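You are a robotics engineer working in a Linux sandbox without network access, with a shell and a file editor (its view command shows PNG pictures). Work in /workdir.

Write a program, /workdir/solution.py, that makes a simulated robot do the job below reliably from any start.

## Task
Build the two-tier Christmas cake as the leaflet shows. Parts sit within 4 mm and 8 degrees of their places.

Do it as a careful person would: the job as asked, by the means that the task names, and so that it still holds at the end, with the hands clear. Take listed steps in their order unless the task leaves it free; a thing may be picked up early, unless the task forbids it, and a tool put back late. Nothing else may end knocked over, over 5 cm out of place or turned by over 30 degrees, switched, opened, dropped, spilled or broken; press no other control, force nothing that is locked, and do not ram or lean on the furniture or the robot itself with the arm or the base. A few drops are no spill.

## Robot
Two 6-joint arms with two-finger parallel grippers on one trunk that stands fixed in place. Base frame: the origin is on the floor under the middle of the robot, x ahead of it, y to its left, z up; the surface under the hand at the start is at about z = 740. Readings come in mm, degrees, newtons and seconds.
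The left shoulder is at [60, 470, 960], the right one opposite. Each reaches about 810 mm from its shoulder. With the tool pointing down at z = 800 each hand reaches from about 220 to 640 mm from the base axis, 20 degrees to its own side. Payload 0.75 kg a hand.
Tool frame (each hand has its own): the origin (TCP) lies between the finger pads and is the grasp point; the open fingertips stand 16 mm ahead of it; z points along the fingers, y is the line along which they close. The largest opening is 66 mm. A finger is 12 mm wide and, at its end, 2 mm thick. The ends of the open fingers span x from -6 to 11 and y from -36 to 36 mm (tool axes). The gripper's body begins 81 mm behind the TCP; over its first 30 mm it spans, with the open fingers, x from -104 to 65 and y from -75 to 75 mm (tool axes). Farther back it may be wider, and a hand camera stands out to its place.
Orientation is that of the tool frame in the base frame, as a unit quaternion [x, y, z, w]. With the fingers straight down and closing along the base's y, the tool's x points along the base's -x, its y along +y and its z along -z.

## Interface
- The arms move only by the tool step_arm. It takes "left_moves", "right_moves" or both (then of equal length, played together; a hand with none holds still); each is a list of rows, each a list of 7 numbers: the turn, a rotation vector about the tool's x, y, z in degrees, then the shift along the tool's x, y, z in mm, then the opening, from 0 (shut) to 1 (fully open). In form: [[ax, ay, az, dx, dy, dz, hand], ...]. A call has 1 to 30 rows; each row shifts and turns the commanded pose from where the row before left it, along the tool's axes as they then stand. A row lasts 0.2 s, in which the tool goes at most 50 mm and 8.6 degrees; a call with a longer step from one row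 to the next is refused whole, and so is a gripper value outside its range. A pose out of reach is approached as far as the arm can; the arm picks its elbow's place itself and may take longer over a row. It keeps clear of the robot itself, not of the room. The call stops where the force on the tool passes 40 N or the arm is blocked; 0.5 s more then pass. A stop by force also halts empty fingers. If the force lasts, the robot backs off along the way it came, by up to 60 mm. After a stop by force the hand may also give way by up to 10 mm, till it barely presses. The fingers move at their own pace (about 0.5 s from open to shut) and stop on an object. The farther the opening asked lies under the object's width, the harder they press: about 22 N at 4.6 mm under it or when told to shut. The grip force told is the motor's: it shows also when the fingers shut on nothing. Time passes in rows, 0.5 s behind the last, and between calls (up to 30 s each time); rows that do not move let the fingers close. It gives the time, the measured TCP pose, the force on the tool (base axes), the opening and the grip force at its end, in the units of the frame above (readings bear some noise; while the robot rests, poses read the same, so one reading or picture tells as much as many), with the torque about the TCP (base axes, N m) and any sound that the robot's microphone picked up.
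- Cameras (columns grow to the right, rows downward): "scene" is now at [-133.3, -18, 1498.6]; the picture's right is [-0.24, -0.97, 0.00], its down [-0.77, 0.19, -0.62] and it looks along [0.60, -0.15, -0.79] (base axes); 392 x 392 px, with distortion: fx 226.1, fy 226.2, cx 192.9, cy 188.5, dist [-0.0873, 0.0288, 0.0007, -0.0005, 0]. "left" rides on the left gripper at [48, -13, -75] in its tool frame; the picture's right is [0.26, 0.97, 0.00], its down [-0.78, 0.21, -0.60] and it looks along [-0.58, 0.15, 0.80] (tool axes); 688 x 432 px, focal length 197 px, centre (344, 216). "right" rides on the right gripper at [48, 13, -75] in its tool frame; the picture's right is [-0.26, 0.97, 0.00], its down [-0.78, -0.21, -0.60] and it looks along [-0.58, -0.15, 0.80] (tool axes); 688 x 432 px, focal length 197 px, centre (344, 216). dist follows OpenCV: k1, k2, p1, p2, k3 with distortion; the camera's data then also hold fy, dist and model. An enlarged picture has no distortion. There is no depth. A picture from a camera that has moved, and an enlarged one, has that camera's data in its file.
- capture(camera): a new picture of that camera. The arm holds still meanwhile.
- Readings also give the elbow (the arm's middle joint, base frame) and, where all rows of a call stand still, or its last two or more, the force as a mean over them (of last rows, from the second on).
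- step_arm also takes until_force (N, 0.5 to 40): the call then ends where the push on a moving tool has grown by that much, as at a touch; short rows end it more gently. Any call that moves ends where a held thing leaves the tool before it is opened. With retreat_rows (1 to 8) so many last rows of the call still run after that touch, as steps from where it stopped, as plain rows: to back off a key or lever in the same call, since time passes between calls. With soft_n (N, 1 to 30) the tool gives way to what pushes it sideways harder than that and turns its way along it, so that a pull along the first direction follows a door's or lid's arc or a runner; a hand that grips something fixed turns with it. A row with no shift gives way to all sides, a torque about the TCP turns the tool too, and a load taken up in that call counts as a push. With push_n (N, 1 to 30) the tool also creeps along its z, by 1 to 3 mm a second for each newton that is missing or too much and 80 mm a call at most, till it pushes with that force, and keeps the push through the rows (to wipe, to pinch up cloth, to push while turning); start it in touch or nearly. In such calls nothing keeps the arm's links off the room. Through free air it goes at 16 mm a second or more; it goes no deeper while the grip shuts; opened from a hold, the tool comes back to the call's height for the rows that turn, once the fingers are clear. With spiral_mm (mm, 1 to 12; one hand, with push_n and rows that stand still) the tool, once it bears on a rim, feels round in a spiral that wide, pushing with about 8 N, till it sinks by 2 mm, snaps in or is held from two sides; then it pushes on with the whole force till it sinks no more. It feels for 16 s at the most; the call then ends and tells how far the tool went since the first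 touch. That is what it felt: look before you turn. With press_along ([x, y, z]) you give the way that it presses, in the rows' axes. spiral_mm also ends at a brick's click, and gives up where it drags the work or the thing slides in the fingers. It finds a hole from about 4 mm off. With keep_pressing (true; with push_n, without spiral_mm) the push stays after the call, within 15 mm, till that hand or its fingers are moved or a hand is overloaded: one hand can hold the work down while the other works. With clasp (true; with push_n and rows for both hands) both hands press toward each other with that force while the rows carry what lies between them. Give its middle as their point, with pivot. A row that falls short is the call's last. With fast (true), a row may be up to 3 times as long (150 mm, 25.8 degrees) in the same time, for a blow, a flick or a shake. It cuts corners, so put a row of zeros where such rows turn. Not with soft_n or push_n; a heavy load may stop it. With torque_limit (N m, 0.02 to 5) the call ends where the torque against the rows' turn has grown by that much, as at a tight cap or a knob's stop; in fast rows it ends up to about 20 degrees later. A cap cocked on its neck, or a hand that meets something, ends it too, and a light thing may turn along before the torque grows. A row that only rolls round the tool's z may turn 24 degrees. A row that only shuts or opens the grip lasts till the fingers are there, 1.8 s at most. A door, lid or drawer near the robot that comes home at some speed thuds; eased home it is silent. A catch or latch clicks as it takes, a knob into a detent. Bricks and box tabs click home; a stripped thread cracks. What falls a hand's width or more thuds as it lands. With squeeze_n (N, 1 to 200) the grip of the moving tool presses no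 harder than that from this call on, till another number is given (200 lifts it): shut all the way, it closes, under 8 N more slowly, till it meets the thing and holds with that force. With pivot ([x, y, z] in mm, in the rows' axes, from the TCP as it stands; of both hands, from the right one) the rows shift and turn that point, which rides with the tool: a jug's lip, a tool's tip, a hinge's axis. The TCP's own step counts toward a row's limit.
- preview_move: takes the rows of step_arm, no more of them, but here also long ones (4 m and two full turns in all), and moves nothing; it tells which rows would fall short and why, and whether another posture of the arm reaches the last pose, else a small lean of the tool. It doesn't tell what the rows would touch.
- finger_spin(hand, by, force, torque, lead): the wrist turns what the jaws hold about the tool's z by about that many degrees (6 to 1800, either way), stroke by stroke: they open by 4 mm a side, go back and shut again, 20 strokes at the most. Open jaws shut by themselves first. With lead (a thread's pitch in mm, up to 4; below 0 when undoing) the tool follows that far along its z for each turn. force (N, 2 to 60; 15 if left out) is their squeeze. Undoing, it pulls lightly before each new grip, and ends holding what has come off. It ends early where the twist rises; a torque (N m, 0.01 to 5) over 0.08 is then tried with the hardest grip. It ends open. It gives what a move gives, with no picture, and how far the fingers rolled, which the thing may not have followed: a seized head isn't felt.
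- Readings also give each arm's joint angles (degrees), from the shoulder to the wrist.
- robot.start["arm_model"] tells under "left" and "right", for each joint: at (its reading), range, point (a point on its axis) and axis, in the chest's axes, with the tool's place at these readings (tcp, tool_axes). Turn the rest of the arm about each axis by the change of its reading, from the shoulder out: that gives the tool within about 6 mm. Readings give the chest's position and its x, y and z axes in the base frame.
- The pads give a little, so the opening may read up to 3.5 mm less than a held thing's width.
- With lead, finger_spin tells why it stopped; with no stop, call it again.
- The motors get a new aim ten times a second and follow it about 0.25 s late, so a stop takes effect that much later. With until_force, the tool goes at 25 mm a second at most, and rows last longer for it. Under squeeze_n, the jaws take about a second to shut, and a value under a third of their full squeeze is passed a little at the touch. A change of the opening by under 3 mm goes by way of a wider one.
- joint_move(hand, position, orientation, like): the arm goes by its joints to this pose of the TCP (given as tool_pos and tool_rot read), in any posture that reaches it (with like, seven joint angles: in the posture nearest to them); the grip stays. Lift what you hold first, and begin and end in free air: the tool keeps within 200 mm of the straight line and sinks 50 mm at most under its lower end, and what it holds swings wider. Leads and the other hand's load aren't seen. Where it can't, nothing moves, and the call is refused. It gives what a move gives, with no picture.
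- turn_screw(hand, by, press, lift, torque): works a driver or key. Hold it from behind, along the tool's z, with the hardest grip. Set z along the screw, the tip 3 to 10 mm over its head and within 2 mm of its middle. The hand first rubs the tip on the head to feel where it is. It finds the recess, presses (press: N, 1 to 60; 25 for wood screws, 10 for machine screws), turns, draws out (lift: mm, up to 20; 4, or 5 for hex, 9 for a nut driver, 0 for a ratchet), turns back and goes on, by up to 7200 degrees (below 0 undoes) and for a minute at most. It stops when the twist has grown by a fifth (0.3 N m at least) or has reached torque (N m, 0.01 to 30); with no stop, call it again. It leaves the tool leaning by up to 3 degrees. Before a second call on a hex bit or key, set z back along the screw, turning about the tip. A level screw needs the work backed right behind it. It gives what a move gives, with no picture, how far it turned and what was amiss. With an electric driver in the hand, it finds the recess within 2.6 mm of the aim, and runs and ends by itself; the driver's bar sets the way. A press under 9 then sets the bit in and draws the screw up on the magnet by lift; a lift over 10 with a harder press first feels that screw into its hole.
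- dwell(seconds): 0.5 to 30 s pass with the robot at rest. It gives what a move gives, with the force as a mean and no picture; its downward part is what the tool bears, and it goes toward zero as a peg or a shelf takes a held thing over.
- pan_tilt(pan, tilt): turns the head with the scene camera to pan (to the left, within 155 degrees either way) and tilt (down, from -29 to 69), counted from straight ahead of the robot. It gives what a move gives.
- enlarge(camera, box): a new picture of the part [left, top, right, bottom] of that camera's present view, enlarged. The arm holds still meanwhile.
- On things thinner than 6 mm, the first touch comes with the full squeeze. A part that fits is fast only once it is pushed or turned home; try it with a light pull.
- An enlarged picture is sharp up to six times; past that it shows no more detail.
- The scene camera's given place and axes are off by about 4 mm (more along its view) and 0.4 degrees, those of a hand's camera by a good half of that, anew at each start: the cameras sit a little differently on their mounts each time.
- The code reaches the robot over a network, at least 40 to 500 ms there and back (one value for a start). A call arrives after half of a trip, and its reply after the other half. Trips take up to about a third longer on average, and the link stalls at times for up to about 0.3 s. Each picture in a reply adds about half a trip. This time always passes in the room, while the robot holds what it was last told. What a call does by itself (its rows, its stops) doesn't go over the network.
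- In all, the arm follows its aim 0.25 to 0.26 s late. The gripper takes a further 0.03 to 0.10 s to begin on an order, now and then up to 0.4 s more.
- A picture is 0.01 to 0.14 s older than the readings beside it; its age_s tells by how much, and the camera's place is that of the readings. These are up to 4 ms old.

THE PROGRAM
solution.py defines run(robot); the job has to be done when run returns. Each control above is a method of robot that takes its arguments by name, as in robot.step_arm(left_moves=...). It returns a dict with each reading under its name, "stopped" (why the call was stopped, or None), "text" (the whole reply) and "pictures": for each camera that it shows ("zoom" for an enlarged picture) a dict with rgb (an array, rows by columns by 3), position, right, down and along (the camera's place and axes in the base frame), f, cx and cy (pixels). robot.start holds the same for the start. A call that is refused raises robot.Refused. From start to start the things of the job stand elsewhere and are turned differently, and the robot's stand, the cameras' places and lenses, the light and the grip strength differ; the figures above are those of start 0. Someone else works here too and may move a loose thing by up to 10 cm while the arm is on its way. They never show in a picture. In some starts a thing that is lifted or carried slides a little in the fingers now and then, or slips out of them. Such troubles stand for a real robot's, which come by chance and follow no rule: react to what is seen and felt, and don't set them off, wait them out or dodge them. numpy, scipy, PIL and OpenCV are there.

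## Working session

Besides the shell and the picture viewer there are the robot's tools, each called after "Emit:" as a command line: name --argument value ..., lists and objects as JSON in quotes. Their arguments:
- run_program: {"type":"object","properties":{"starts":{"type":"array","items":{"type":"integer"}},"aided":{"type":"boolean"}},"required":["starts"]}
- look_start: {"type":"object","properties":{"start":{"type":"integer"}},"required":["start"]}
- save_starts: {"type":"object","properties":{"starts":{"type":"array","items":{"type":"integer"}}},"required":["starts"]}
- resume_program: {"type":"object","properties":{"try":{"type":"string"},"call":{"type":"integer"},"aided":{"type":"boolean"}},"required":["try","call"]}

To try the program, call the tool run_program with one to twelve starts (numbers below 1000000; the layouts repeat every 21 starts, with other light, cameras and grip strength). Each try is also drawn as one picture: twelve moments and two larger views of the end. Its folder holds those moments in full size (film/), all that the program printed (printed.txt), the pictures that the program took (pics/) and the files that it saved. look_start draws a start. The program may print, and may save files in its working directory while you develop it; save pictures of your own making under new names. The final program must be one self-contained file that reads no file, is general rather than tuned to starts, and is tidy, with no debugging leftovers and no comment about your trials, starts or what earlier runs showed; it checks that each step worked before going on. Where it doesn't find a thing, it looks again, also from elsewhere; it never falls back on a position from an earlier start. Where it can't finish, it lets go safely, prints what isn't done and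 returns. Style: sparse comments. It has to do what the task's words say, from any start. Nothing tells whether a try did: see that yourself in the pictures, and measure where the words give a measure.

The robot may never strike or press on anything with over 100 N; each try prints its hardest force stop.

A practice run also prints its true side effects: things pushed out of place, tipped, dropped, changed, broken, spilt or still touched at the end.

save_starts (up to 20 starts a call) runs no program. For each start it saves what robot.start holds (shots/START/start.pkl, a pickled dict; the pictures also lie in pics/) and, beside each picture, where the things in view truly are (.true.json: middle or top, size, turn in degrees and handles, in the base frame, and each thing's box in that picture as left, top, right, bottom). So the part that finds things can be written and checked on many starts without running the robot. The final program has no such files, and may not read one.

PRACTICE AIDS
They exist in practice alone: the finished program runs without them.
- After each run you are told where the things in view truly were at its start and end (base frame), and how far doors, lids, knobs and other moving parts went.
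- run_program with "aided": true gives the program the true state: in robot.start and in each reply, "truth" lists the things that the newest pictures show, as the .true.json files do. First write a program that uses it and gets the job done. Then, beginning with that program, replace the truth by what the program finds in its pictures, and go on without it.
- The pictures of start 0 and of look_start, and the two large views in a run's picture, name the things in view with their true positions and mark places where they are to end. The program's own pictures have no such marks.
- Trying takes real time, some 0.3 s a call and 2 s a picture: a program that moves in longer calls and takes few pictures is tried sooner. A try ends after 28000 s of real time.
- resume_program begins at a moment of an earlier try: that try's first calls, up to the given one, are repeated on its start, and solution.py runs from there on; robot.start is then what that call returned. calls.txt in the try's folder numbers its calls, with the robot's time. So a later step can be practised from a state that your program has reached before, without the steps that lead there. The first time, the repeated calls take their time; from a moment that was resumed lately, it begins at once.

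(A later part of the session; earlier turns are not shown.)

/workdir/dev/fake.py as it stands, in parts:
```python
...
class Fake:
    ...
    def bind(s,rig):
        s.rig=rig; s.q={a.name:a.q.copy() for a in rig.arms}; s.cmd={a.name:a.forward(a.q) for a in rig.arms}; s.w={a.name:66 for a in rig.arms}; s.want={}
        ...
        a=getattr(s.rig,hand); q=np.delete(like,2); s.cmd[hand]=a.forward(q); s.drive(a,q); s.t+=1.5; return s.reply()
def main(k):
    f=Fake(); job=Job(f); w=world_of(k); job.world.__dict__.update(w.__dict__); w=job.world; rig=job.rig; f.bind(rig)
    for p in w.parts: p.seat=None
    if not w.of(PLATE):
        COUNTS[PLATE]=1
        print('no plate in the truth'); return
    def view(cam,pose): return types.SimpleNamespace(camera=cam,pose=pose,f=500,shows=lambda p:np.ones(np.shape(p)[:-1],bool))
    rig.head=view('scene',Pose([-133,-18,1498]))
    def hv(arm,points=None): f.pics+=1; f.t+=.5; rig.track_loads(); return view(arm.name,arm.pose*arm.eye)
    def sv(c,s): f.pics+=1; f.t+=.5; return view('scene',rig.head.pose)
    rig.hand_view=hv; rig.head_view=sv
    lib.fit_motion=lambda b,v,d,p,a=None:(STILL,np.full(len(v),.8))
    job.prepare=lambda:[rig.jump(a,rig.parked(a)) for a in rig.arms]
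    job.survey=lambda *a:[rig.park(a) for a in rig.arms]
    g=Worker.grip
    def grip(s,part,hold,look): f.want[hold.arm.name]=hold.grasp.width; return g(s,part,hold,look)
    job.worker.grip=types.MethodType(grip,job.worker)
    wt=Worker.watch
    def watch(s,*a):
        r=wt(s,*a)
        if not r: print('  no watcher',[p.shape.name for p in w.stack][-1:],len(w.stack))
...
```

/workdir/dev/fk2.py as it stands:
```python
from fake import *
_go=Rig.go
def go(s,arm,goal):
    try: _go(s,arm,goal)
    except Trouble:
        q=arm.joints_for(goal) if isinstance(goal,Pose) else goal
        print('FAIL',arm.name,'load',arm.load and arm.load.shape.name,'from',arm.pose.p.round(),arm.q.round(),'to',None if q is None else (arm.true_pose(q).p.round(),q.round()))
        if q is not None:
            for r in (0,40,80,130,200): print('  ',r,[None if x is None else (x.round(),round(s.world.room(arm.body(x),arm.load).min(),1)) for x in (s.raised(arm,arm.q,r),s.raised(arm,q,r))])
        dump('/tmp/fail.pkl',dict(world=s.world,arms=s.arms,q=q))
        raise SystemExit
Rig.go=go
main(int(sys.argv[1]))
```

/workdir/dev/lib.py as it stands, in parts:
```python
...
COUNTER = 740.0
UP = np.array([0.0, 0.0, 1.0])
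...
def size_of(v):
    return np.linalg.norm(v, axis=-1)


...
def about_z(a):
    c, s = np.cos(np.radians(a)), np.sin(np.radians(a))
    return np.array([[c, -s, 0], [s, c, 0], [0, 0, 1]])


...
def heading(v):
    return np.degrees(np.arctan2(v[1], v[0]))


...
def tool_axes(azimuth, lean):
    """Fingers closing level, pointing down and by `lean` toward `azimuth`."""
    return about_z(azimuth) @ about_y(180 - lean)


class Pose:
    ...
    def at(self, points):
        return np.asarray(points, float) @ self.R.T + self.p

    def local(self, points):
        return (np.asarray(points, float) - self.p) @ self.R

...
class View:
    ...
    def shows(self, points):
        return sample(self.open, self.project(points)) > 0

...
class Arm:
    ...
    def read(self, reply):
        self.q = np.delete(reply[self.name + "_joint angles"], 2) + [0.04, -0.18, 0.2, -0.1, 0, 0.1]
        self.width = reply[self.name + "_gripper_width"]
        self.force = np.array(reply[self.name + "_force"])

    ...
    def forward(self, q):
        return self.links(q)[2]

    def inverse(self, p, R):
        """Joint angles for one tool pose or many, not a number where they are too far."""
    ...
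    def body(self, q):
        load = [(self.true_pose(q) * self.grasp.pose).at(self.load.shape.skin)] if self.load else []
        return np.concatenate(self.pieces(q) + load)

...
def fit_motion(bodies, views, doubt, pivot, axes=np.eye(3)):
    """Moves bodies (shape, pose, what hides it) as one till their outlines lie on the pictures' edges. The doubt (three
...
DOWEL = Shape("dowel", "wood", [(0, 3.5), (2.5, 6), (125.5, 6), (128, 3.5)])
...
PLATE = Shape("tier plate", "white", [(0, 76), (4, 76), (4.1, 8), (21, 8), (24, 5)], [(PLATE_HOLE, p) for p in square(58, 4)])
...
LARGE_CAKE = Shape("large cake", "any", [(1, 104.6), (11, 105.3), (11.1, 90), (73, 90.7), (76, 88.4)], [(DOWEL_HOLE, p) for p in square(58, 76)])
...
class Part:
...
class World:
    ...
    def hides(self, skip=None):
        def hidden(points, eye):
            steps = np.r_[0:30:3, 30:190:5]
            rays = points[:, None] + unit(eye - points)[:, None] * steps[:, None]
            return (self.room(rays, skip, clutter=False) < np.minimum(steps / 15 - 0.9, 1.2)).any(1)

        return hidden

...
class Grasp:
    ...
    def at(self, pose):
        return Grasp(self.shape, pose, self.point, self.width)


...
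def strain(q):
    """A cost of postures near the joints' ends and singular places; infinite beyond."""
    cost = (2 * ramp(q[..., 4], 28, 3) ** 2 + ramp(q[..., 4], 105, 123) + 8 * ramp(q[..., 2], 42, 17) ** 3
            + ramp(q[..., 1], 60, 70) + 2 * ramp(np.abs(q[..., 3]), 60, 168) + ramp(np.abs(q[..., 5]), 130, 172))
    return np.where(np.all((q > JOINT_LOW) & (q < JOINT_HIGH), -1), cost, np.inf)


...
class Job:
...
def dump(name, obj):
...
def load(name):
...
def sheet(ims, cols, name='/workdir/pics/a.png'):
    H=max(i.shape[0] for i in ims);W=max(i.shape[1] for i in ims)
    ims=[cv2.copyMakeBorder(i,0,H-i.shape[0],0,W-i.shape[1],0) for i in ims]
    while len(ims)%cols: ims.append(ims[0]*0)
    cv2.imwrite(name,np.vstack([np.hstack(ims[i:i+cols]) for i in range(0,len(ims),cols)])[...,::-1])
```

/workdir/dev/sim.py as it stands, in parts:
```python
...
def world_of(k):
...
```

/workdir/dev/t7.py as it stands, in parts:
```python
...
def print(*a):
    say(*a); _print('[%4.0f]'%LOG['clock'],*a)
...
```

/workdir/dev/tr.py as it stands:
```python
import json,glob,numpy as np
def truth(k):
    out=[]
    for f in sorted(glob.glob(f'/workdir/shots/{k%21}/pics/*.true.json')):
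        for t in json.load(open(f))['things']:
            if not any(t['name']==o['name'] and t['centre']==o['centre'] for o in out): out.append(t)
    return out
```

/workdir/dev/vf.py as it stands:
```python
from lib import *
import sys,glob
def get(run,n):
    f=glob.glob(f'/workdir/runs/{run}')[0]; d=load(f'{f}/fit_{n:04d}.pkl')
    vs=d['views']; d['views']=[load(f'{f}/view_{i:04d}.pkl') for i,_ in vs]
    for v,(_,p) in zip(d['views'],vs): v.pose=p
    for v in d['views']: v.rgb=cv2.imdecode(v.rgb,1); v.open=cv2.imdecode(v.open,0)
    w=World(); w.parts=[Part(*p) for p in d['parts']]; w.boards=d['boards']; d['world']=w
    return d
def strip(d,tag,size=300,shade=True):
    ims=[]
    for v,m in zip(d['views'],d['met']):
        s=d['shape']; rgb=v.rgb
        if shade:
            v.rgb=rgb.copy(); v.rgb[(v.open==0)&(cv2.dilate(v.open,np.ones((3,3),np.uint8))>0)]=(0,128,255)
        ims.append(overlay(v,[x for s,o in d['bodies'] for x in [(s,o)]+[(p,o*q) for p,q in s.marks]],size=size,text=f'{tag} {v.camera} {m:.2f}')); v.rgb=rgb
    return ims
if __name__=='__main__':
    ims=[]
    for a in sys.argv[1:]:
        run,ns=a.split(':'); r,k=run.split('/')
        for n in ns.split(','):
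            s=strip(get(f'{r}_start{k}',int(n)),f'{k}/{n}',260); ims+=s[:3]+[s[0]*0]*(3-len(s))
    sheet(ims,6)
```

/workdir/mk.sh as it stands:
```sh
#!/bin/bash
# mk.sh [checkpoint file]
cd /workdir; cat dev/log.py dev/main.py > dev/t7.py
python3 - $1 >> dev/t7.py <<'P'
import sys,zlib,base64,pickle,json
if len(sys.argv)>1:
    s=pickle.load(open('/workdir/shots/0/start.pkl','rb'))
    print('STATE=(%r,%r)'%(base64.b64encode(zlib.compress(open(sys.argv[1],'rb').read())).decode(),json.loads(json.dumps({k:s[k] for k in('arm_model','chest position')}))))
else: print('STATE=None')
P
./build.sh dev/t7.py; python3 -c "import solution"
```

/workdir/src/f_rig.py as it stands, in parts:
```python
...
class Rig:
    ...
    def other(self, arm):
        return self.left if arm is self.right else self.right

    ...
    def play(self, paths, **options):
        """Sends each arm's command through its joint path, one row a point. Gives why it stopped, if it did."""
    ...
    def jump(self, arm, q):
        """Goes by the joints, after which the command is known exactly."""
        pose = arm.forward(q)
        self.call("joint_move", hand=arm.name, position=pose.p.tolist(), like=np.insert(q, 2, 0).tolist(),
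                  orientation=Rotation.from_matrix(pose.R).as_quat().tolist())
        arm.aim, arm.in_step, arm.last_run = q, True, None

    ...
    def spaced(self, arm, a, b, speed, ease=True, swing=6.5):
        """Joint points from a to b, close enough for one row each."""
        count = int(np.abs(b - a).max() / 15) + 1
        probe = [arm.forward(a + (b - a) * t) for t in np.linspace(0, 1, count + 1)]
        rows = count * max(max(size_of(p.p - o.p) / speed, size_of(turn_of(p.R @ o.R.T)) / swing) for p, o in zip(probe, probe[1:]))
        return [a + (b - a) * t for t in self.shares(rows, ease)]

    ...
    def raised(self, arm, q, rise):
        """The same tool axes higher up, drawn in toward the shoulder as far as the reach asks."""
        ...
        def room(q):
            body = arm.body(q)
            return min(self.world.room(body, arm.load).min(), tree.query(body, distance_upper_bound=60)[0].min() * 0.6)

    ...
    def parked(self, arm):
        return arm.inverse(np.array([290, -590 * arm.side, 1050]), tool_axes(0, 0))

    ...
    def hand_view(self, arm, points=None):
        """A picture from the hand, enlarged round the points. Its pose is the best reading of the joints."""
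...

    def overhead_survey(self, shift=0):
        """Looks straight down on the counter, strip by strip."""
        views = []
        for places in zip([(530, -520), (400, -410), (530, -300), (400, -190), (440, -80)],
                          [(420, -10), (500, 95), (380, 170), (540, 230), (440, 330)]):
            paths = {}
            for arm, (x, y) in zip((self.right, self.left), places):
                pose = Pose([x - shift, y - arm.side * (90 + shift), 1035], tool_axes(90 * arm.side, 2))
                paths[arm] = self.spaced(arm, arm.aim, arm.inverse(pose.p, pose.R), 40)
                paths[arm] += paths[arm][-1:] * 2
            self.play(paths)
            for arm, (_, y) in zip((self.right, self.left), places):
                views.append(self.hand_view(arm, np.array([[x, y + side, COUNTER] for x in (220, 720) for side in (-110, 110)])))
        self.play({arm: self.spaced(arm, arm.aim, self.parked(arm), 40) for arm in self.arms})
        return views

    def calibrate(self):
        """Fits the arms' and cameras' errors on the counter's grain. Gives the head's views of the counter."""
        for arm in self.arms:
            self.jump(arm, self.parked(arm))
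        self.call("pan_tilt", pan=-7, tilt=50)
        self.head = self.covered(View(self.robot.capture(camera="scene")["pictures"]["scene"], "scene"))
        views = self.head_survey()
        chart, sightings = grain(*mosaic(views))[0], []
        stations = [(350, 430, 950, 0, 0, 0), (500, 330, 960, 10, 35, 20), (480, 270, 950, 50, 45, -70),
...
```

View /workdir/pics/a.png

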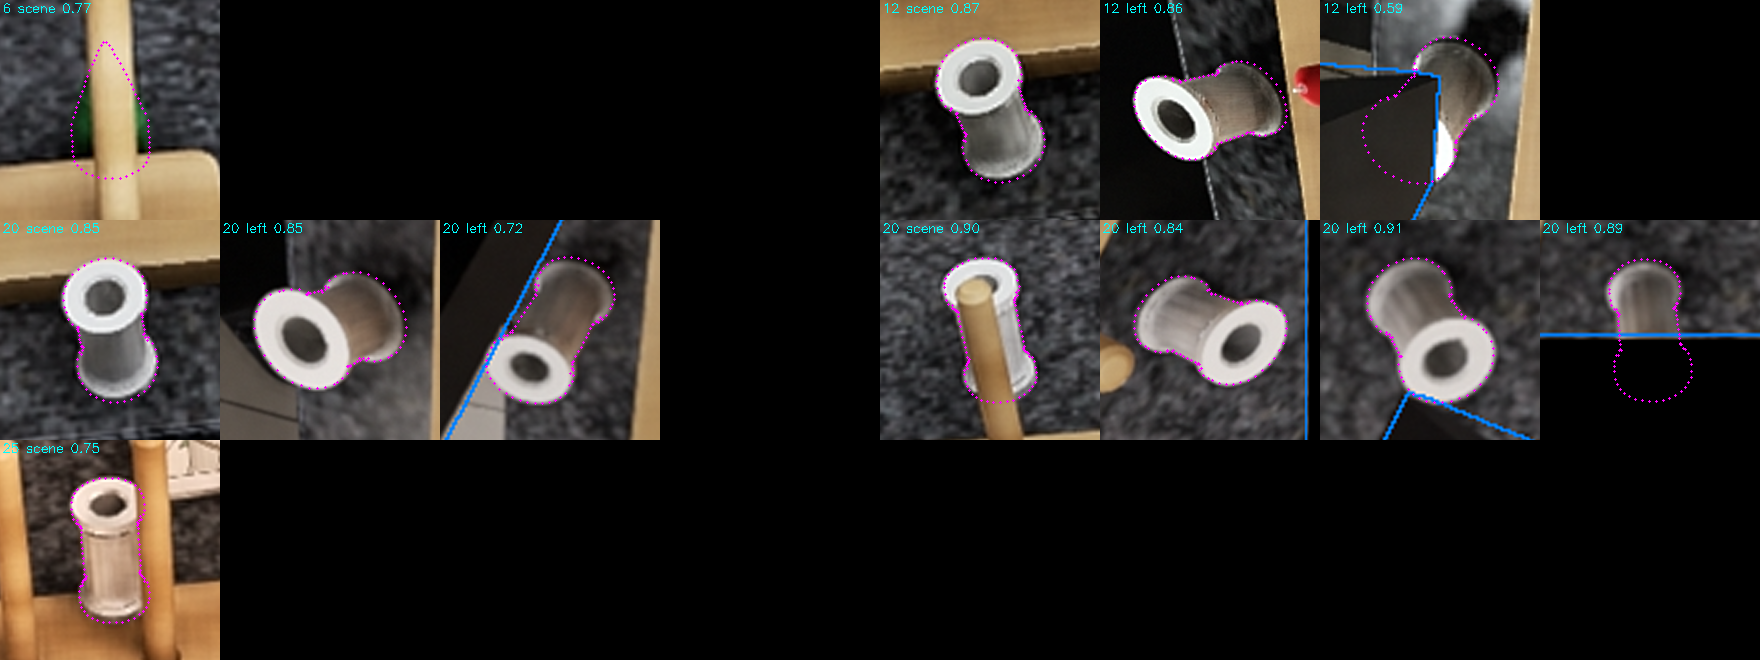

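```bash
cd /workdir/dev && cat > cov.py <<'P'
from lib import *
views=load('/workdir/runs/020_start25/cal.pkl')['views']
ys=np.arange(440,-660,-25)
print('    ',''.join('%-4d'%(y//10) for y in ys[::4]))
for x in range(740,210,-30):
    P=np.array([[x,y,775.] for y in ys]); print(x,''.join(str(n) for n in sum(v.shows(P)*1 for v in views if v.camera!='scene')))
import json,glob
from tr import truth
A=np.array([t['centre'] for k in range(21) for t in truth(k) if 'pillar' in t['name'] or 'fir' in t['name']]); print(A.min(0),A.max(0))
print(sorted(A[A[:,1]<-60][:,:2].tolist()))
P
python3 cov.py; python3 - <<'P'
import sys; sys.path.insert(0,'/workdir/dev')
from lib import *
views=load('/workdir/runs/020_start25/cal.pkl')['views']
sheet([cv2.resize(v.rgb,None,fx=.6,fy=.6) for v in views[8:]],4)
P
```

```text
     44  34  24  14  4   -6  -16 -26 -36 -46 -56 
740 00111101121112101112111111111111111111111000
710 01111212221322111112111121111111221111111110
680 11122222233322211112111123211211223311211111
650 11222322333333312210111123332222133333222111
620 12223233433433322220111133333222233333222211
590 12233344444433323320122133333222233333222211
560 12233334443433353332332123334322233333222211
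530 11223334443444454334333333334333433332222211
500 11223334444444454334333433333333433332222211
470 11223334444344555334333443333333333332222111
440 11122333443234555444433443343333333332222111
410 11122333443333433444434443232334333211222111
380 11122333443323433343444333222334222211222111
350 11112222343324433443333333322333222211221111
320 11112222233234433431122333322332222211221111
290 11112222233212432333222112422332112111221111
260 11111212223211221233111113222221112112221111
230 00111111222121112211111102111111101111111100
[ 250. -264.  748.] [678. 337. 783.]
[[284.0, -156.0], [308.0, -80.0], [317.0, -132.0], [327.0, -102.0], [341.0, -120.0], [348.0, -171.0], [350.0, -96.0], [350.0, -83.0], [351.0, -82.0], [374.0, -106.0], [392.0, -264.0], [396.0, -115.0], [397.0, -98.0]]
```

View /workdir/pics/a.png

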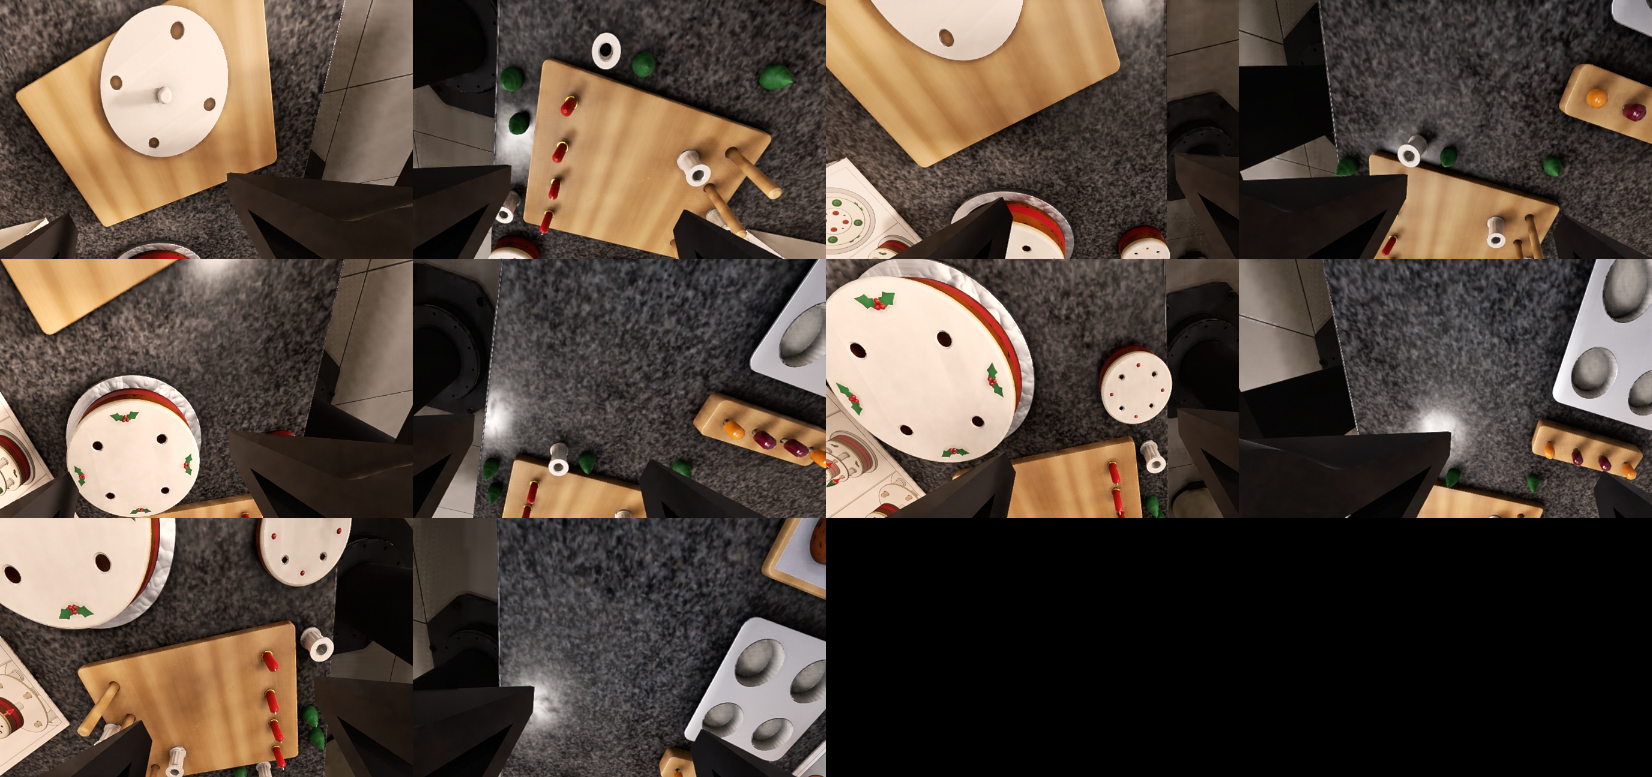

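```bash
cd /workdir && python3 - <<'P'
p='src/f_rig.py'; s=open(p).read()
a=s.index('    def overhead_survey(self'); b=s.index('    def calibrate(self):')
s=s[:a]+'''    def overhead_survey(self, shift=0):
        """Looks down on the counter, strip by strip: each is given by its middle and the tool's azimuth and lean."""
        right = [(600, -480, 0, 12), (500, -520, 90, 2), (430, -410, 90, 2), (500, -300, 90, 2), (430, -190, 90, 2),
                 (440, -80, 90, 2), (640, -50, 35, 16)]
        left = [(640, 40, -35, 16), (430, -10, -90, 2), (500, 95, -90, 2), (410, 170, -90, 2), (520, 230, -90, 2),
                (440, 330, -90, 2), (600, 280, -10, 14)]
        views = []
        for stations in zip(left, right):
            paths, strips = {}, {}
            for arm, (x, y, azimuth, lean) in zip(self.arms, stations):
                strip = Pose([x, y, COUNTER], about_z(azimuth))
                q = arm.inverse(strip.at([-80 - 5 * lean - shift, shift * arm.side, 295]), tool_axes(azimuth, lean))
                paths[arm], strips[arm] = self.spaced(arm, arm.aim, q, 40) + [q, q], strip
            self.play(paths)
            views += [self.hand_view(arm, strip.at(list(itertools.product((-110, 110), (-250, 250), [0]))))
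                      for arm, strip in strips.items()]
        self.play({arm: self.spaced(arm, arm.aim, self.parked(arm), 40) for arm in self.arms})
        return views

'''+s[b:]
open(p,'w').write(s)
P
./mk.sh; cd dev; cat > cov.py <<'P'
from fake import *
class F(Fake):
    def enlarge(s,camera,box):
        a=getattr(s.rig,camera); c=a.forward(s.q[camera])*a.mount; k=688/(box[2]-box[0])
        return dict(pictures=dict(zoom=dict(rgb=np.zeros((432,688,3),np.uint8),f=197*k,cx=(344-box[0])*k,cy=(216-box[1])*k,position=c.p,right=c.R[:,0],down=c.R[:,1],along=c.R[:,2])))
    def drive(s,a,aim):
        super().drive(a,aim)
        if s.watch:
            A,B=(x.body(s.q[x.name]) for x in s.rig.arms); s.gap=min(s.gap,cKDTree(A).query(B)[0].min()); s.low=min(s.low,A[(A[:,0]>330)&(A[:,1]<150),2].min(initial=2000),B[B[:,0]>330,2].min(initial=2000)); s.strain=max(s.strain,strain(aim))
for shift in (0,25,50):
    f=F(); f.watch=False; f.gap=f.low=1e4; f.strain=0; job=Job(f); rig=job.rig; f.bind(rig); rig.gains={'left':1,'right':1}
    for a in rig.arms: rig.jump(a,rig.parked(a))
    f.watch=True; views=rig.overhead_survey(shift); print('gap',f.gap,'low',f.low,'strain',f.strain,'zoom',[round(v.f/197,1) for v in views])
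    ys=np.arange(440,-660,-25)
    if shift==0:
        print('   ',''.join('%-4d'%(y//10) for y in ys[::4]))
        for x in range(710,210,-40):
            P=np.array([[x,y,775.] for y in ys]); print(x,''.join(str(n) for n in sum(v.shows(P)*1 for v in views)))
P
python3 cov.py
python3 - <<'P'
p='/workdir/dev/fake.py'; s=open(p).read()
s=s.replace('''def main(k):
    f=Fake(); job=Job(f); w=world_of(k); job.world.__dict__.update(w.__dict__); w=job.world; rig=job.rig; f.bind(rig)
    for p in w.parts: p.seat=None
''','''def main(k,ck=None):
    f=Fake(); job=Job(f); w=world_of(k%21); job.world.__dict__.update(w.__dict__); w=job.world; rig=job.rig
    for p in w.parts: p.seat=None
    if ck:
        d=load(ck); w.parts=[]
        for s,pose,seated in d['parts']: w.parts.append(Part(s,pose)); w.parts[-1].seat=seated or None
        w.boards=d['boards']; w.clutter=d['clutter'].astype(float)
        for a,x in zip(rig.arms,d['arms']): a.__dict__.update(x)
        adv=Job.advance
        def advance(self,seat):
            for p in w.parts:
                if p.seat is True and p.shape is seat.shape and size_of(p.pose.p-seat.pose.p)<8: p.seat,seat.part=seat,p; return
            adv(self,seat)
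        job.advance=types.MethodType(advance,job)
    f.bind(rig)
''').replace("job.prepare=lambda:[rig.jump(a,rig.parked(a)) for a in rig.arms]","job.prepare=lambda:[rig.jump(a,a.q if ck else rig.parked(a)) for a in rig.arms]")
open(p,'w').write(s)
p='/workdir/dev/fk2.py'; s=open(p).read()
s=s.replace("main(int(sys.argv[1]))","main(int(sys.argv[1]),*sys.argv[2:])").replace("        dump(","""            for a,b in ((arm.q,s.raised(arm,arm.q,40)),(s.raised(arm,arm.q,130),s.raised(arm,q,40)),(s.raised(arm,q,40),q)):
                if a is not None and b is not None: print('  leg',[int(s.world.room(arm.body(x),arm.load).min()) for x in s.spaced(arm,a,b,26)])
            B=arm.body(arm.q); r=s.world.room(B,arm.load); print('nearest',B[np.argmin(r)],r.min(),np.argmin(r),len(B),'other',s.other(arm).q.round())
        dump(""")
open(p,'w').write(s)
P
python3 fk2.py 9 ../runs/020_start9/ck_0743.pkl; python3 fk2.py 15 $(ls ../runs/020_start15/ck_*.pkl | tail -1)
```

```text
gap 287.2987229016428 low 989.2260148712729 strain 1.3577504178633923 zoom [2.2, 2.2, 2.2, 2.2, 2.1, 2.2, 2.2, 2.2, 2.2, 2.2, 2.2, 2.2, 2.2, 2.2]
    44  34  24  14  4   -6  -16 -26 -36 -46 -56 
710 11133333333543222332333222211211123211222222
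670 03333234444533233342233222322111123432222222
630 23333235555434244442222224544321114444332222
590 23333346654444334553144223455444324444333322
550 22344446666557766555455434455444454444333332
510 22344445566777765555655555534444444443333322
470 22334444555566786555655433333444544443333322
430 22234444555454565455553443333333433433333222
390 11122333343333244334443443222234333211222221
350 11112333343333433333334333222333222211222111
310 11112322232222422231111123222321112111221111
270 11111111221212211120111112111221111112221110
230 11111111111100111111111112111110011111100000
gap 285.73640322849656 low 998.9910925360491 strain 0 zoom [2.4, 2.4, 2.3, 2.3, 2.3, 2.3, 2.3, 2.3, 2.3, 2.3, 2.3, 2.3, 2.4, 2.4]
gap 261.3330367005234 low 1001.2199105183037 strain 0 zoom [2.6, 2.6, 2.5, 2.5, 2.4, 2.5, 2.5, 2.5, 2.5, 2.5, 2.5, 2.5, 2.6, 2.6]
FAIL right load fir from [271.  98. 802.] [ 62.  53.  61.  29.  53. -77.] to (array([ 567., -196.,  931.]), array([ 19.,  56.,  29.,  29.,  98., -97.]))
   0 [(array([ 62.,  53.,  61.,  29.,  53., -77.]), np.float64(20.6)), (array([ 19.,  56.,  29.,  29.,  98., -97.]), np.float64(6.0))]
   40 [(array([ 62.,  49.,  60.,  28.,  57., -74.]), np.float64(30.0)), (array([ 19.,  50.,  32.,  29., 100., -96.]), np.float64(17.6))]
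   80 [(array([ 62.,  46.,  58.,  26.,  62., -71.]), np.float64(30.0)), (array([ 19.,  46.,  32.,  29., 104., -94.]), np.float64(29.0))]
   130 [(array([ 62.,  44.,  52.,  25.,  69., -67.]), np.float64(30.0)), (array([ 18.,  46.,  22.,  31., 112., -89.]), np.float64(30.0))]
   200 [(array([ 62.,  45.,  38.,  23.,  82., -61.]), np.float64(30.0)), (array([ 18.,  37.,  25.,  33., 118., -86.]), np.float64(30.0))]
  leg [23, 29, 30, 30, 30]
  leg [30, 30, 30, 30, 30, 30, 30, 30, 30, 30, 30, 30, 30, 10, 7, 9, 12, 14, 16, 17]
  leg [13, 6, 4, 5, 6]
nearest [281.78 100.22 769.3 ] 20.60004769258354 605 624 other [-27. -17. 112.  -0.  87. -27.]
FAIL right load fir from [291. -46. 802.] [  43.   41.   96.   61.   59. -121.] to (array([ 560., -151.,  929.]), array([ 18.,  57.,  36.,  48.,  90., -88.]))
   0 [(array([  43.,   41.,   96.,   61.,   59., -121.]), np.float64(30.0)), (array([ 18.,  57.,  36.,  48.,  90., -88.]), np.float64(3.8))]
   40 [(array([  43.,   36.,   96.,   58.,   61., -116.]), np.float64(30.0)), (array([ 18.,  57.,  27.,  49.,  95., -82.]), np.float64(7.0))]
   80 [(array([  43.,   31.,   95.,   56.,   64., -111.]), np.float64(30.0)), (array([ 18.,  51.,  31.,  49.,  97., -80.]), np.float64(15.0))]
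   130 [(array([  43.,   26.,   93.,   54.,   68., -104.]), np.float64(30.0)), (array([ 17.,  48.,  27.,  50., 101., -75.]), np.float64(28.0))]
   200 [(array([ 43.,  21.,  87.,  51.,  75., -95.]), np.float64(30.0)), (array([ 16.,  46.,  18.,  53., 109., -66.]), np.float64(30.0))]
  leg [30, 30, 30, 30, 30]
  leg [30, 30, 30, 30, 30, 30, 30, 30, 21, 12, 14, 15, 15, 7, 7, 7]
  leg [7, 7, 4, 4, 3]
nearest [276.17 -42.26 793.27] 30.0 0 624 other [-28. -19. 112.   0.  88. -28.]
```

```bash
cd /workdir; for k in 21 8 11; do echo == $k; grep "stands.*\(dowel\|plate\|small\)" runs/020_start$k/log.txt | cut -c1-100| sed 's/  */ /g'; done; awk '/take tier plate/{n++} n==2' runs/020_start21/log.txt | sed -n '/put SEAT/,/CHECKPOINT/p' | head -62 | grep -v "st .*\['.'\] \|fit.* dowel" | cut -c1-150 | sed 's/  */ /g'; cd dev; python3 - <<'P'
from lib import *
import glob
for k in (21,8,11):
  for f in sorted(glob.glob(f'../runs/020_start{k}/ck_*.pkl')):
    d=load(f); P=[(s,p) for s,p,seated in d['parts'] if seated or s is LARGE_CAKE]; c=P[0][1]
    if len(P) in (5,9,10,11,15,18): print(k,len(P),'cake',c.p.round(1),'%.1f'%heading(c.R[:,0]),'tips',np.array([min((c.local(p.at(UP*128))[:2]-h.p[:2] for _,h in LARGE_CAKE.marks),key=size_of)@c.R[:2,:2].T for s,p in P if s is DOWEL]).round(1).tolist(),[(p.p-c.p)[:2].round(1).tolist() for s,p in P[1:] if s.marks])
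P
```

```text
== 21
[ 159] stands True dowel off [0.1 0.2 0.2] tilt 0.1
[ 223] stands True dowel off [-0.1 -0.7 0.2] tilt 0.1
[ 284] stands True dowel off [-0.1 0.2 0.5] tilt 0.3
[ 362] stands True dowel off [ 0.2 -0.3 0.1] tilt 0.2
[ 839] stands True tier plate off [-0.3 0.5 1.3] tilt 0.1
[ 916] stands True small cake off [-0.4 0.7 1.2] tilt 0.2
== 8
[ 171] stands True dowel off [ 0.2 0.2 -0.1] tilt 0.2
[ 233] stands True dowel off [0.2 0.7 0.2] tilt 0.2
[ 299] stands True dowel off [-0.4 1.1 -0. ] tilt 0.5
[ 395] stands True dowel off [0.7 0.4 0.4] tilt 0.2
[ 798] stands True tier plate off [0.4 0.4 1.6] tilt 0.7
[ 876] stands True small cake off [-1.3 0.8 1.6] tilt 0.4
== 11
[ 153] stands True dowel off [ 0.1 -0.2 0.5] tilt 0.3
[ 218] stands True dowel off [-0.6 0.7 -0.3] tilt 0.9
[ 286] stands True dowel off [ 0.3 -0.1 0.4] tilt 0.1
[ 366] stands True dowel off [0.2 0.8 0.3] tilt 0.7
[ 814] stands True tier plate off [-0. 0.6 1.3] tilt 0.2
[ 902] stands True small cake off [1.3 0.7 1.4] tilt 0.3
[ 805] put SEAT right h14 lean-0 az-153 c0.0 at [ 481. -165. 866.]
[ 820] watch 1
[ 820] st 345 ['r', 'l', 's'] d [0.1 0. 0. ] yaw -0.1 met [ nan 0.75 0.74]
[ 820] st 346 ['r', 'l', 's'] d [ 0.2 -0.1 0. ] yaw -0.6 met [ nan 0.75 0.74]
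[ 820] fit 350 tier plate (held) [ 479.3 -163.9 899. ] d [ 0.2 -0.7 1.7] rot [-0.6 0.3 -0.1] tilt 0.7 met [0.58 0.65 0.43]
[ 824] glide right miss [-2.2 1. -2.6] force [ 2.9 1.8 -0.7] q2 65 q4 77
[ 825] glide right miss [-1.3 -0.4 -1.6] force [ 2.6 2. -1.3] q2 64 q4 77
[ 825] st 355 ['r', 'l', 's'] d [ 0. -0. 0.] yaw -0.0 met [ nan 0.77 0.68]
[ 825] st 356 ['r', 'l', 's'] d [ 0.2 -0.2 0. ] yaw -0.8 met [ nan 0.88 0.68]
[ 825] fit 360 tier plate (held) [ 480.3 -164.6 885.7] d [-0.1 0.9 -1.5] rot [ 1.1 -0.4 0. ] tilt 1.0 met [0.91 0.75 0.75]
[ 829] glide right miss [0.1 2. 1.7] force [ 8.4 5.6 -0.1] q2 64 q4 77
[ 829] st 365 ['r', 'l', 's'] d [0.1 0.1 0. ] yaw -0.1 met [0.77 0.9 0.72]
[ 829] st 366 ['r', 'l', 's'] d [0.4 0.1 0. ] yaw -0.8 met [0.85 0.95 0.73]
[ 829] fit 370 tier plate (held) [ 481.5 -164. 876.7] d [-0.2 -0.8 0.6] rot [ 0.1 -0.1 -0. ] tilt 0.6 met [0.93 0.73 0.85]
[ 833] glide right miss [-1.1 0.9 2.7] force [1.5 1.9 0.5] q2 65 q4 76
[ 833] st 371 ['r', 'l', 's'] d [0.2 0.1 0. ] yaw -0.3 met [0.85 0.87 0.73]
[ 833] st 372 ['r', 'l', 's'] d [0.1 0.1 0. ] yaw -0.7 met [0.91 0.87 0.72]
[ 833] fit 376 tier plate (held) [ 480.7 -164.5 867.2] d [ 0.1 0.4 -0.2] rot [-0. 0.1 0.2] tilt 0.1 met [0.91 0.8 0.79]
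[ 833] release right
[ 837] set_grip right 22 -> 22.1
[ 839] st 377 ['r', 'l', 's'] d [0.3 0.2 0. ] yaw -0.3 met [0.9 0.88 0.79]
[ 839] st 378 ['r', 'l', 's'] d [ 0.3 0.3 -0. ] yaw -0.7 met [0.93 0.88 0.8 ]
[ 839] fit 382 tier plate [ 480.7 -164.4 867.3] d [ 0.6 -0.8 -0.2] rot [ 0.1 0.1 -0.1] tilt 0.1 met [0.96 0.79 0.83]
[ 839] stands True tier plate off [-0.3 0.5 1.3] tilt 0.1
[ 839] CHECKPOINT 625 seated 9
[ 864] put SEAT right h39 lean-50 az82 c2.0 at [ 481. -164. 870.]
[ 887] watch 1
[ 887] st 387 ['r', 'l', 's'] d [ 0. -0.2 -0. ] yaw -0.2 met [0.95 0.88 0.76]
[ 887] st 388 ['r', 'l', 's'] d [-0. -0.2 -0.1] yaw -0.6 met [0.94 0.84 0.8 ]
[ 887] fit 392 small cake (held) [ 479.2 -163.8 899.5] d [0.9 1.3 0.1] rot [ 1.6 -1. 1.2] tilt 1.3 met [0.91 nan 0.95]
[ 887] fit 393 tier plate [ 480.6 -164.3 867.2] d [-0.1 0.1 -0. ] rot [ 0. 0. -0.] tilt 0.1 met [0.96 nan 0.81]
[ 891] glide right miss [-2.1 0.6 -5. ] force [ 5.6 4.3 -2.3] q2 88 q4 43
[ 893] glide right miss [-3.7 -0.3 -5.5] force [ 3. 0.4 -4. ] q2 89 q4 43
[ 893] st 394 ['r', 'l', 's'] d [ 0.1 0. -0. ] yaw -0.1 met [0.83 0.88 0.78]
[ 893] st 395 ['r', 'l', 's'] d [ 0.4 -0. -0.1] yaw -0.4 met [0.88 0.93 0.81]
21 5 cake [ 481.  -164.7  739.7] 41.6 tips [[0.0, -0.1], [-0.1, -0.5], [0.4, -0.2], [0.3, 0.2]] []
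21 9 cake [ 481.  -164.7  739.7] 41.6 tips [[-0.0, -0.4], [-0.0, -0.5], [0.1, -0.2], [-0.0, 0.8]] []
21 9 cake [ 481.1 -164.7  739.8] 42.6 tips [[0.0, -0.4], [-0.0, -0.5], [0.1, -0.2], [-0.0, 0.8]] []
21 10 cake [ 481.1 -164.7  739.8] 42.6 tips [[0.0, -0.4], [-0.0, -0.5], [0.1, -0.2], [-0.0, 0.8]] [[-0.4, 0.3]]
21 11 cake [ 480.9 -164.6  739.7] 42.0 tips [[-0.0, -0.4], [-0.0, -0.5], [0.1, -0.2], [-0.0, 0.8]] [[-0.9, 1.2], [-0.5, 0.5]]
21 15 cake [ 480.9 -164.6  739.7] 42.0 tips [[0.4, -0.7], [-0.0, -0.5], [0.2, 0.4], [0.0, 0.3]] [[-0.9, 1.2], [-0.5, 0.5]]
21 18 cake [ 482.2 -164.   739.7] 39.3 tips [[0.4, -0.7], [-0.1, -0.5], [0.2, 0.3], [0.0, 0.3]] [[-0.7, 2.3], [-0.5, 0.5]]
8 5 cake [ 570.2 -211.4  739.5] 40.3 tips [[0.2, 0.3], [0.4, -0.0], [-0.1, 0.4], [0.5, 0.1]] []
8 9 cake [ 569.3 -211.4  739.5] 38.8 tips [[0.5, 0.1], [1.2, -1.3], [-0.1, 0.4], [0.5, -0.0]] []
8 10 cake [ 569.4 -211.2  739.5] 39.5 tips [[0.4, -0.1], [1.2, -1.3], [-0.1, 0.4], [0.5, -0.0]] [[0.9, 0.0]]
8 11 cake [ 569.4 -211.2  739.5] 39.5 tips [[0.4, -0.1], [1.2, -1.3], [-0.1, 0.4], [0.5, -0.0]] [[0.4, 0.2], [-0.8, 0.7]]
8 15 cake [ 569.1 -208.8  739.4] 39.8 tips [[0.4, -0.3], [0.0, -0.9], [0.3, 0.1], [0.2, 0.7]] [[0.4, 0.2], [-0.8, 0.7]]
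8 18 cake [ 569.4 -209.2  739.2] 43.2 tips [[0.4, -0.3], [0.1, -0.9], [0.3, 0.2], [0.2, 0.7]] [[0.3, 0.2], [-0.4, 1.0]]
11 5 cake [ 510.9 -179.1  739.9] 47.8 tips [[0.2, -1.0], [0.8, -0.6], [0.6, -0.3], [0.3, -0.7]] []
11 9 cake [ 512.  -178.6  739.9] 47.6 tips [[0.0, -0.8], [1.1, -1.0], [0.7, -0.4], [0.3, -0.7]] []
11 10 cake [ 510.6 -178.5  739.8] 47.9 tips [[0.0, -0.8], [1.1, -1.0], [0.1, -0.1], [1.1, -0.5]] [[0.3, -0.1]]
11 11 cake [ 510.6 -178.5  739.8] 47.9 tips [[0.0, -0.8], [1.1, -1.0], [0.1, -0.1], [1.1, -0.5]] [[0.1, -0.1], [1.5, 0.5]]
11 15 cake [ 510.6 -178.3  739.8] 47.2 tips [[-0.1, -0.7], [-0.6, -1.0], [-0.4, -0.2], [1.3, -0.8]] [[-0.2, -0.0], [1.1, 0.6]]
11 18 cake [ 510.6 -178.3  739.8] 47.2 tips [[-0.1, -0.7], [-0.6, -1.0], [-0.4, -0.2], [1.3, -0.8]] [[-0.2, -0.0], [0.6, 0.5]]
11 18 cake [ 510.9 -178.   739.7] 43.3 tips [[-0.1, -0.7], [-0.6, -1.0], [-0.4, -0.2], [1.3, -0.8]] [[-0.3, 0.1], [0.3, 0.2]]
11 18 cake [ 511.1 -178.3  739.7] 43.1 tips [[-0.1, -0.7], [-0.6, -1.0], [-0.4, -0.2], [1.3, -0.9]] [[-0.3, 0.3], [0.2, 0.3]]
11 18 cake [ 511.4 -178.4  739.8] 43.0 tips [[-0.1, -0.7], [-0.6, -1.0], [-0.4, -0.2], [1.3, -0.9]] [[-0.4, 0.4], [0.2, 0.5]]
11 18 cake [ 511.1 -178.4  739.8] 43.3 tips [[-0.1, -0.7], [-0.6, -1.0], [-0.4, -0.2], [1.3, -0.8]] [[-0.4, 0.5], [0.2, 0.6]]
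11 18 cake [ 510.9 -178.6  739.8] 43.3 tips [[-0.1, -0.7], [-0.6, -1.0], [-0.4, -0.2], [-0.3, -0.5]] [[-0.5, 0.7], [0.1, 0.8]]
```

```bash
cd /workdir/dev; cat > tier.py <<'P'
from vf import *
import re,sys
run=sys.argv[1]; log=open(f'../runs/{run}/log.txt').read().split('\n'); on=False; last=None
for i,l in enumerate(log):
    if 'stands' in l and 'tier plate' in l: on=True
    if on and re.search(r'\] put SEAT',l): print(' '.join(l.split()))
    m=re.search(r'st (\d+) (\[.*?\])',l)
    if on and m and m.group(2).count(',')==2 and not re.search(r'st \d+ \[.*,.*,',log[i-1]):
        d=get(run,int(m.group(1))); w=d['world']; B=dict((s,p) for s,p in d['bodies']); V=d['views']
        w.parts.insert(0,Part(LARGE_CAKE,B[LARGE_CAKE])); H=lambda s:w.hides([p for p in w.parts if p.shape is s][0])
        lo,ml=fit_motion([(LARGE_CAKE,B[LARGE_CAKE],H(LARGE_CAKE))],V,[2,2,.2,.05,.05,1],B[LARGE_CAKE].p)
        up,mu=fit_motion([(PLATE,B[PLATE],H(PLATE))],V,[2,2,.5,.05,.05,1],B[PLATE].p)
        g=[x for x in log[i-3:i] if 'glide' in x or 'set_grip' in x]
        print('  ',l[:6],(up.at(B[PLATE].p)-lo.at(B[LARGE_CAKE].p))[:2].round(1),ml,mu,' '.join(g[-1].split()[1:-4])[:70] if g else '')
P
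python3 tier.py 020_start8 | head -60
```

```text
[ 830] put SEAT right h39 lean-49 az-11 c1.6 at [ 570. -211. 870.]
   [ 848] [0.3 0.4] [nan nan 0.9] [0.89  nan 0.81] 
   [ 854] [-0.   0.6] [ nan  nan 0.91] [0.87  nan 0.77] 854] glide right miss [-1.9 -0.2 -2.5] force [ 2.7 2.4 -2.4]
   [ 859] [0.2 0.4] [1.    nan 0.91] [0.86  nan 0.8 ] 859] glide right miss [-1.3 -1.1 -2.1] force [ 4.3 2.1 -3.2]
   [ 864] [-0.1  0.2] [ nan  nan 0.89] [0.9   nan 0.75] 864] glide right miss [-1.6 -0.6 -4.3] force [-0.2 -0.9 -4.4]
   [ 868] [-0.2  0.2] [ nan  nan 0.88] [0.87 0.88 0.72] 868] glide right miss [-0.9 0.1 2.9] force [2.2 2.1 0.8]
   [ 876] [ 0.6 -0.2] [ nan  nan 0.88] [0.87 0.91 0.78] 874] glide right miss [-0.5 -0.4 1.5] force [ 3.6 3.5 -0.4]
[ 912] put SEAT right h29 lean20 az40 c11.5 at [ 615. -174. 876.]
   [ 929] [ 0.6 -0.1] [ nan 0.83 0.85] [0.91 0.77 0.75] 
   [ 936] [ 0.6 -0.3] [ nan 0.81 0.81] [ nan 0.81 0.84] 936] glide right miss [-0.8 -1.1 1.2] force [-2.3 0.6 -1.7]
   [ 941] [ 0.5 -0.3] [ nan 0.83 0.81] [ nan 0.85 0.87] 941] glide right miss [-1.3 -0.6 0.1] force [-7. -2.9 -2.9]
   [ 947] [ 0.5 -0.2] [ nan 0.82 0.8 ] [ nan 0.82 0.85] 947] glide right miss [-0.2 -1.3 3.5] force [10.4 4.7 1.9]
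   [ 951] [ 0.5 -0.3] [ nan 0.85 0.81] [ nan 0.84 0.81] 951] glide right miss [-1.3 0.1 -1.6] force [ 0.7 1.1 -1.5]
   [ 958] [ 0.4 -0.2] [ nan 0.88 0.83] [1.   0.69 0.81] 956] set_grip
[ 993] put SEAT right h22 lean51 az99 c3.9 at [ 606. -256. 870.]
   [1012] [-0.1  3. ] [0.82 0.93 0.82] [0.78 0.83 0.82] 
[1012] put SEAT right h22 lean19 az-55 c11.0 at [ 606. -256. 873.]
   [1047] [-0.1  2.1] [ nan 0.97 0.87] [ nan 0.76 0.75] 
   [1053] [-0.3  2.1] [ nan 0.96 0.83] [ nan 0.79 0.8 ] glide right miss [0.2 0.7 2.6] force [-2.2 0.2 -1.7]
   [1059] [-0.2  2. ] [ nan 0.96 0.83] [ nan 0.81 0.8 ] glide right miss [-0.5 -0.3 -2. ] force [-1.7 -1.2 -2.1]
   [1063] [0.  2.1] [ nan 0.95 0.81] [ nan 0.8  0.81] glide right miss [-0. -1.4 -1.4] force [14.3 6.3 4.3]
   [1070] [0.2 1.8] [ nan 0.96 0.83] [0.28 0.84 0.78] set_grip
[1155] put SEAT right h28 lean49 az-51 c0.3 at [ 532. -164. 870.]
[1163] put SEAT right h28 lean49 az-51 c0.3 at [ 532. -164. 870.]
   [1182] [0.9 2.3] [0.5  0.93 0.83] [0.78 0.58 0.78] set_grip
   [1189] [0.8 2.4] [0.56 0.93 0.79] [0.66 0.6   nan] glide right miss [-1. 0.5 -3.7] force [ 2.3 3.1 -1. ]
   [1194] [0.5 2.2] [0.81 0.91 0.76] [0.7  0.62  nan] glide right miss [-0.5 0.5 3.7] force [6.5 7.2 1.4]
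   [1199] [1.  1.9] [0.82 0.91 0.76] [0.76 0.62  nan] glide right miss [-0.7 0.9 1.9] force [-5.9 -6.8 -2.7]
   [1206] [1.2 2.5] [0.25 0.93 0.81] [0.84 0.57 0.91] set_grip
[1283] put SEAT right h22 lean19 az38 c1.2 at [ 526. -247. 870.]
   [1302] [0.6 1.8] [0.86 0.75 0.81] [0.73 0.85 0.94] 
   [1307] [0.6 2.1] [0.89 0.84 0.79] [0.77 0.83 0.93] glide right miss [-1.5 -0.7 0.7] force [ 2.2 1. -0.1]
   [1312] [0.5 2.6] [0.9  0.82 0.78] [0.97 0.73 0.8 ] glide right miss [-2.2 -0.4 -3.6] force [-3. -1.8 -2.7]
   [1316] [0.6 2.7] [0.89 0.81 0.79] [0.98 0.73 0.81] glide right miss [-0.7 0.1 0.6] force [-1.7 -0.5 0.5]
   [1324] [0.6 2.6] [0.9  0.83 0.79] [0.9  0.74 0.86] set_grip
[1350] put SEAT right h47 lean28 az41 c0.0 at [ 588. -191. 904.]
   [1365] [1.7 1.9] [nan nan 0.9] [0.73 0.55 0.86] 
   [1370] [0.3 2.3] [ nan  nan 0.91] [0.92 0.86 0.68] glide right miss [-1.9 -0.5 -1.3] force [-4. -1.6 -2.2]
   [1377] [0.5 2.2] [ nan  nan 0.91] [0.95 0.89 0.68] glide right miss [-1.3 -1.2 0.3] force [2.1 1.1 0.4]
   [1382] [0.8 2.2] [ nan  nan 0.91] [ nan 0.87 0.71] glide right miss [-1.1 -0.5 -2.5] force [ 1.3 0. -0.9]
   [1386] [-0.   2.5] [nan nan 0.9] [ nan 0.8  0.72] glide right miss [-0.7 -0.9 1.4] force [5.8 2. 4.5]
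   [1394] [0.2 2.3] [nan nan 0.9] [0.84 0.86 0.66] set_grip
[1422] put SEAT right h49 lean14 az45 c0.1 at [ 586. -227. 904.]
   [1438] [1.  2.1] [0.79  nan 0.91] [0.78 0.66 0.93] 
   [1446] [0.9 2. ] [0.91  nan 0.91] [0.7  0.64 0.83] glide right miss [-1.7 0.5 -0.1] force [9.4 5. 2.8]
   [1452] [1.2 1.9] [0.86  nan 0.91] [0.66 0.71 0.81] glide right miss [-1.3 -1.2 -0.5] force [-8.7 -4.9 -3.9]
   [1456] [1.2 2. ] [0.88  nan 0.89] [0.64 0.7  0.82] glide right miss [-1.4 0.1 -0.1] force [-8. -3.3 -3.6]
   [1461] [1.1 2. ] [0.93  nan 0.93] [0.54 0.53 0.82] glide right miss [-0.8 -0.7 2.7] force [-5.7 -2.4 -2.3]
   [1466] [1. 2.] [0.83  nan 0.93] [0.45 0.56 0.82] glide right miss [-0.3 -0.5 1.3] force [1.1 0.6 0.8]
   [1474] [0.8 2.2] [0.86  nan 0.93] [0.75 0.52 0.81] set_grip
[1504] put SEAT right h48 lean45 az52 c0.1 at [ 552. -189. 904.]
   [1518] [0.8 2. ] [nan nan 0.9] [0.51 0.74 0.76] 
   [1525] [0.3 2.3] [ nan  nan 0.89] [0.3  0.83 0.65] glide right miss [-1.5 -0.9 -0.7] force [-2. -0.2 -1.1]
   [1530] [0.9 2.3] [ nan  nan 0.93] [0.43 0.85 0.78] glide right miss [-1.7 -0.8 -2.2] force [-1. -0.4 -1.2]
   [1535] [1.1 2.3] [ nan  nan 0.91] [0.43 0.86 0.81] glide right miss [-0.8 -0.8 1.4] force [3.3 2.4 0.5]
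   [1543] [1.2 2.2] [ nan  nan 0.91] [ nan 0.78 0.85] set_grip
[1570] put SEAT right h54 lean44 az43 c0.1 at [ 550. -226. 904.]
   [1587] [0.1 2.4] [ nan  nan 0.91] [0.44 0.81 0.64] 
   [1594] [0.3 2.3] [ nan  nan 0.91] [0.43 0.64 0.7 ] glide right miss [-1. -1. -1.] force [-1.8 0. -2.6]
   [1599] [-0.2  2.5] [ nan  nan 0.89] [0.45 0.76 0.57] glide right miss [-2. -0.9 -1.9] force [-2.8 -0.2 -1.7]
```

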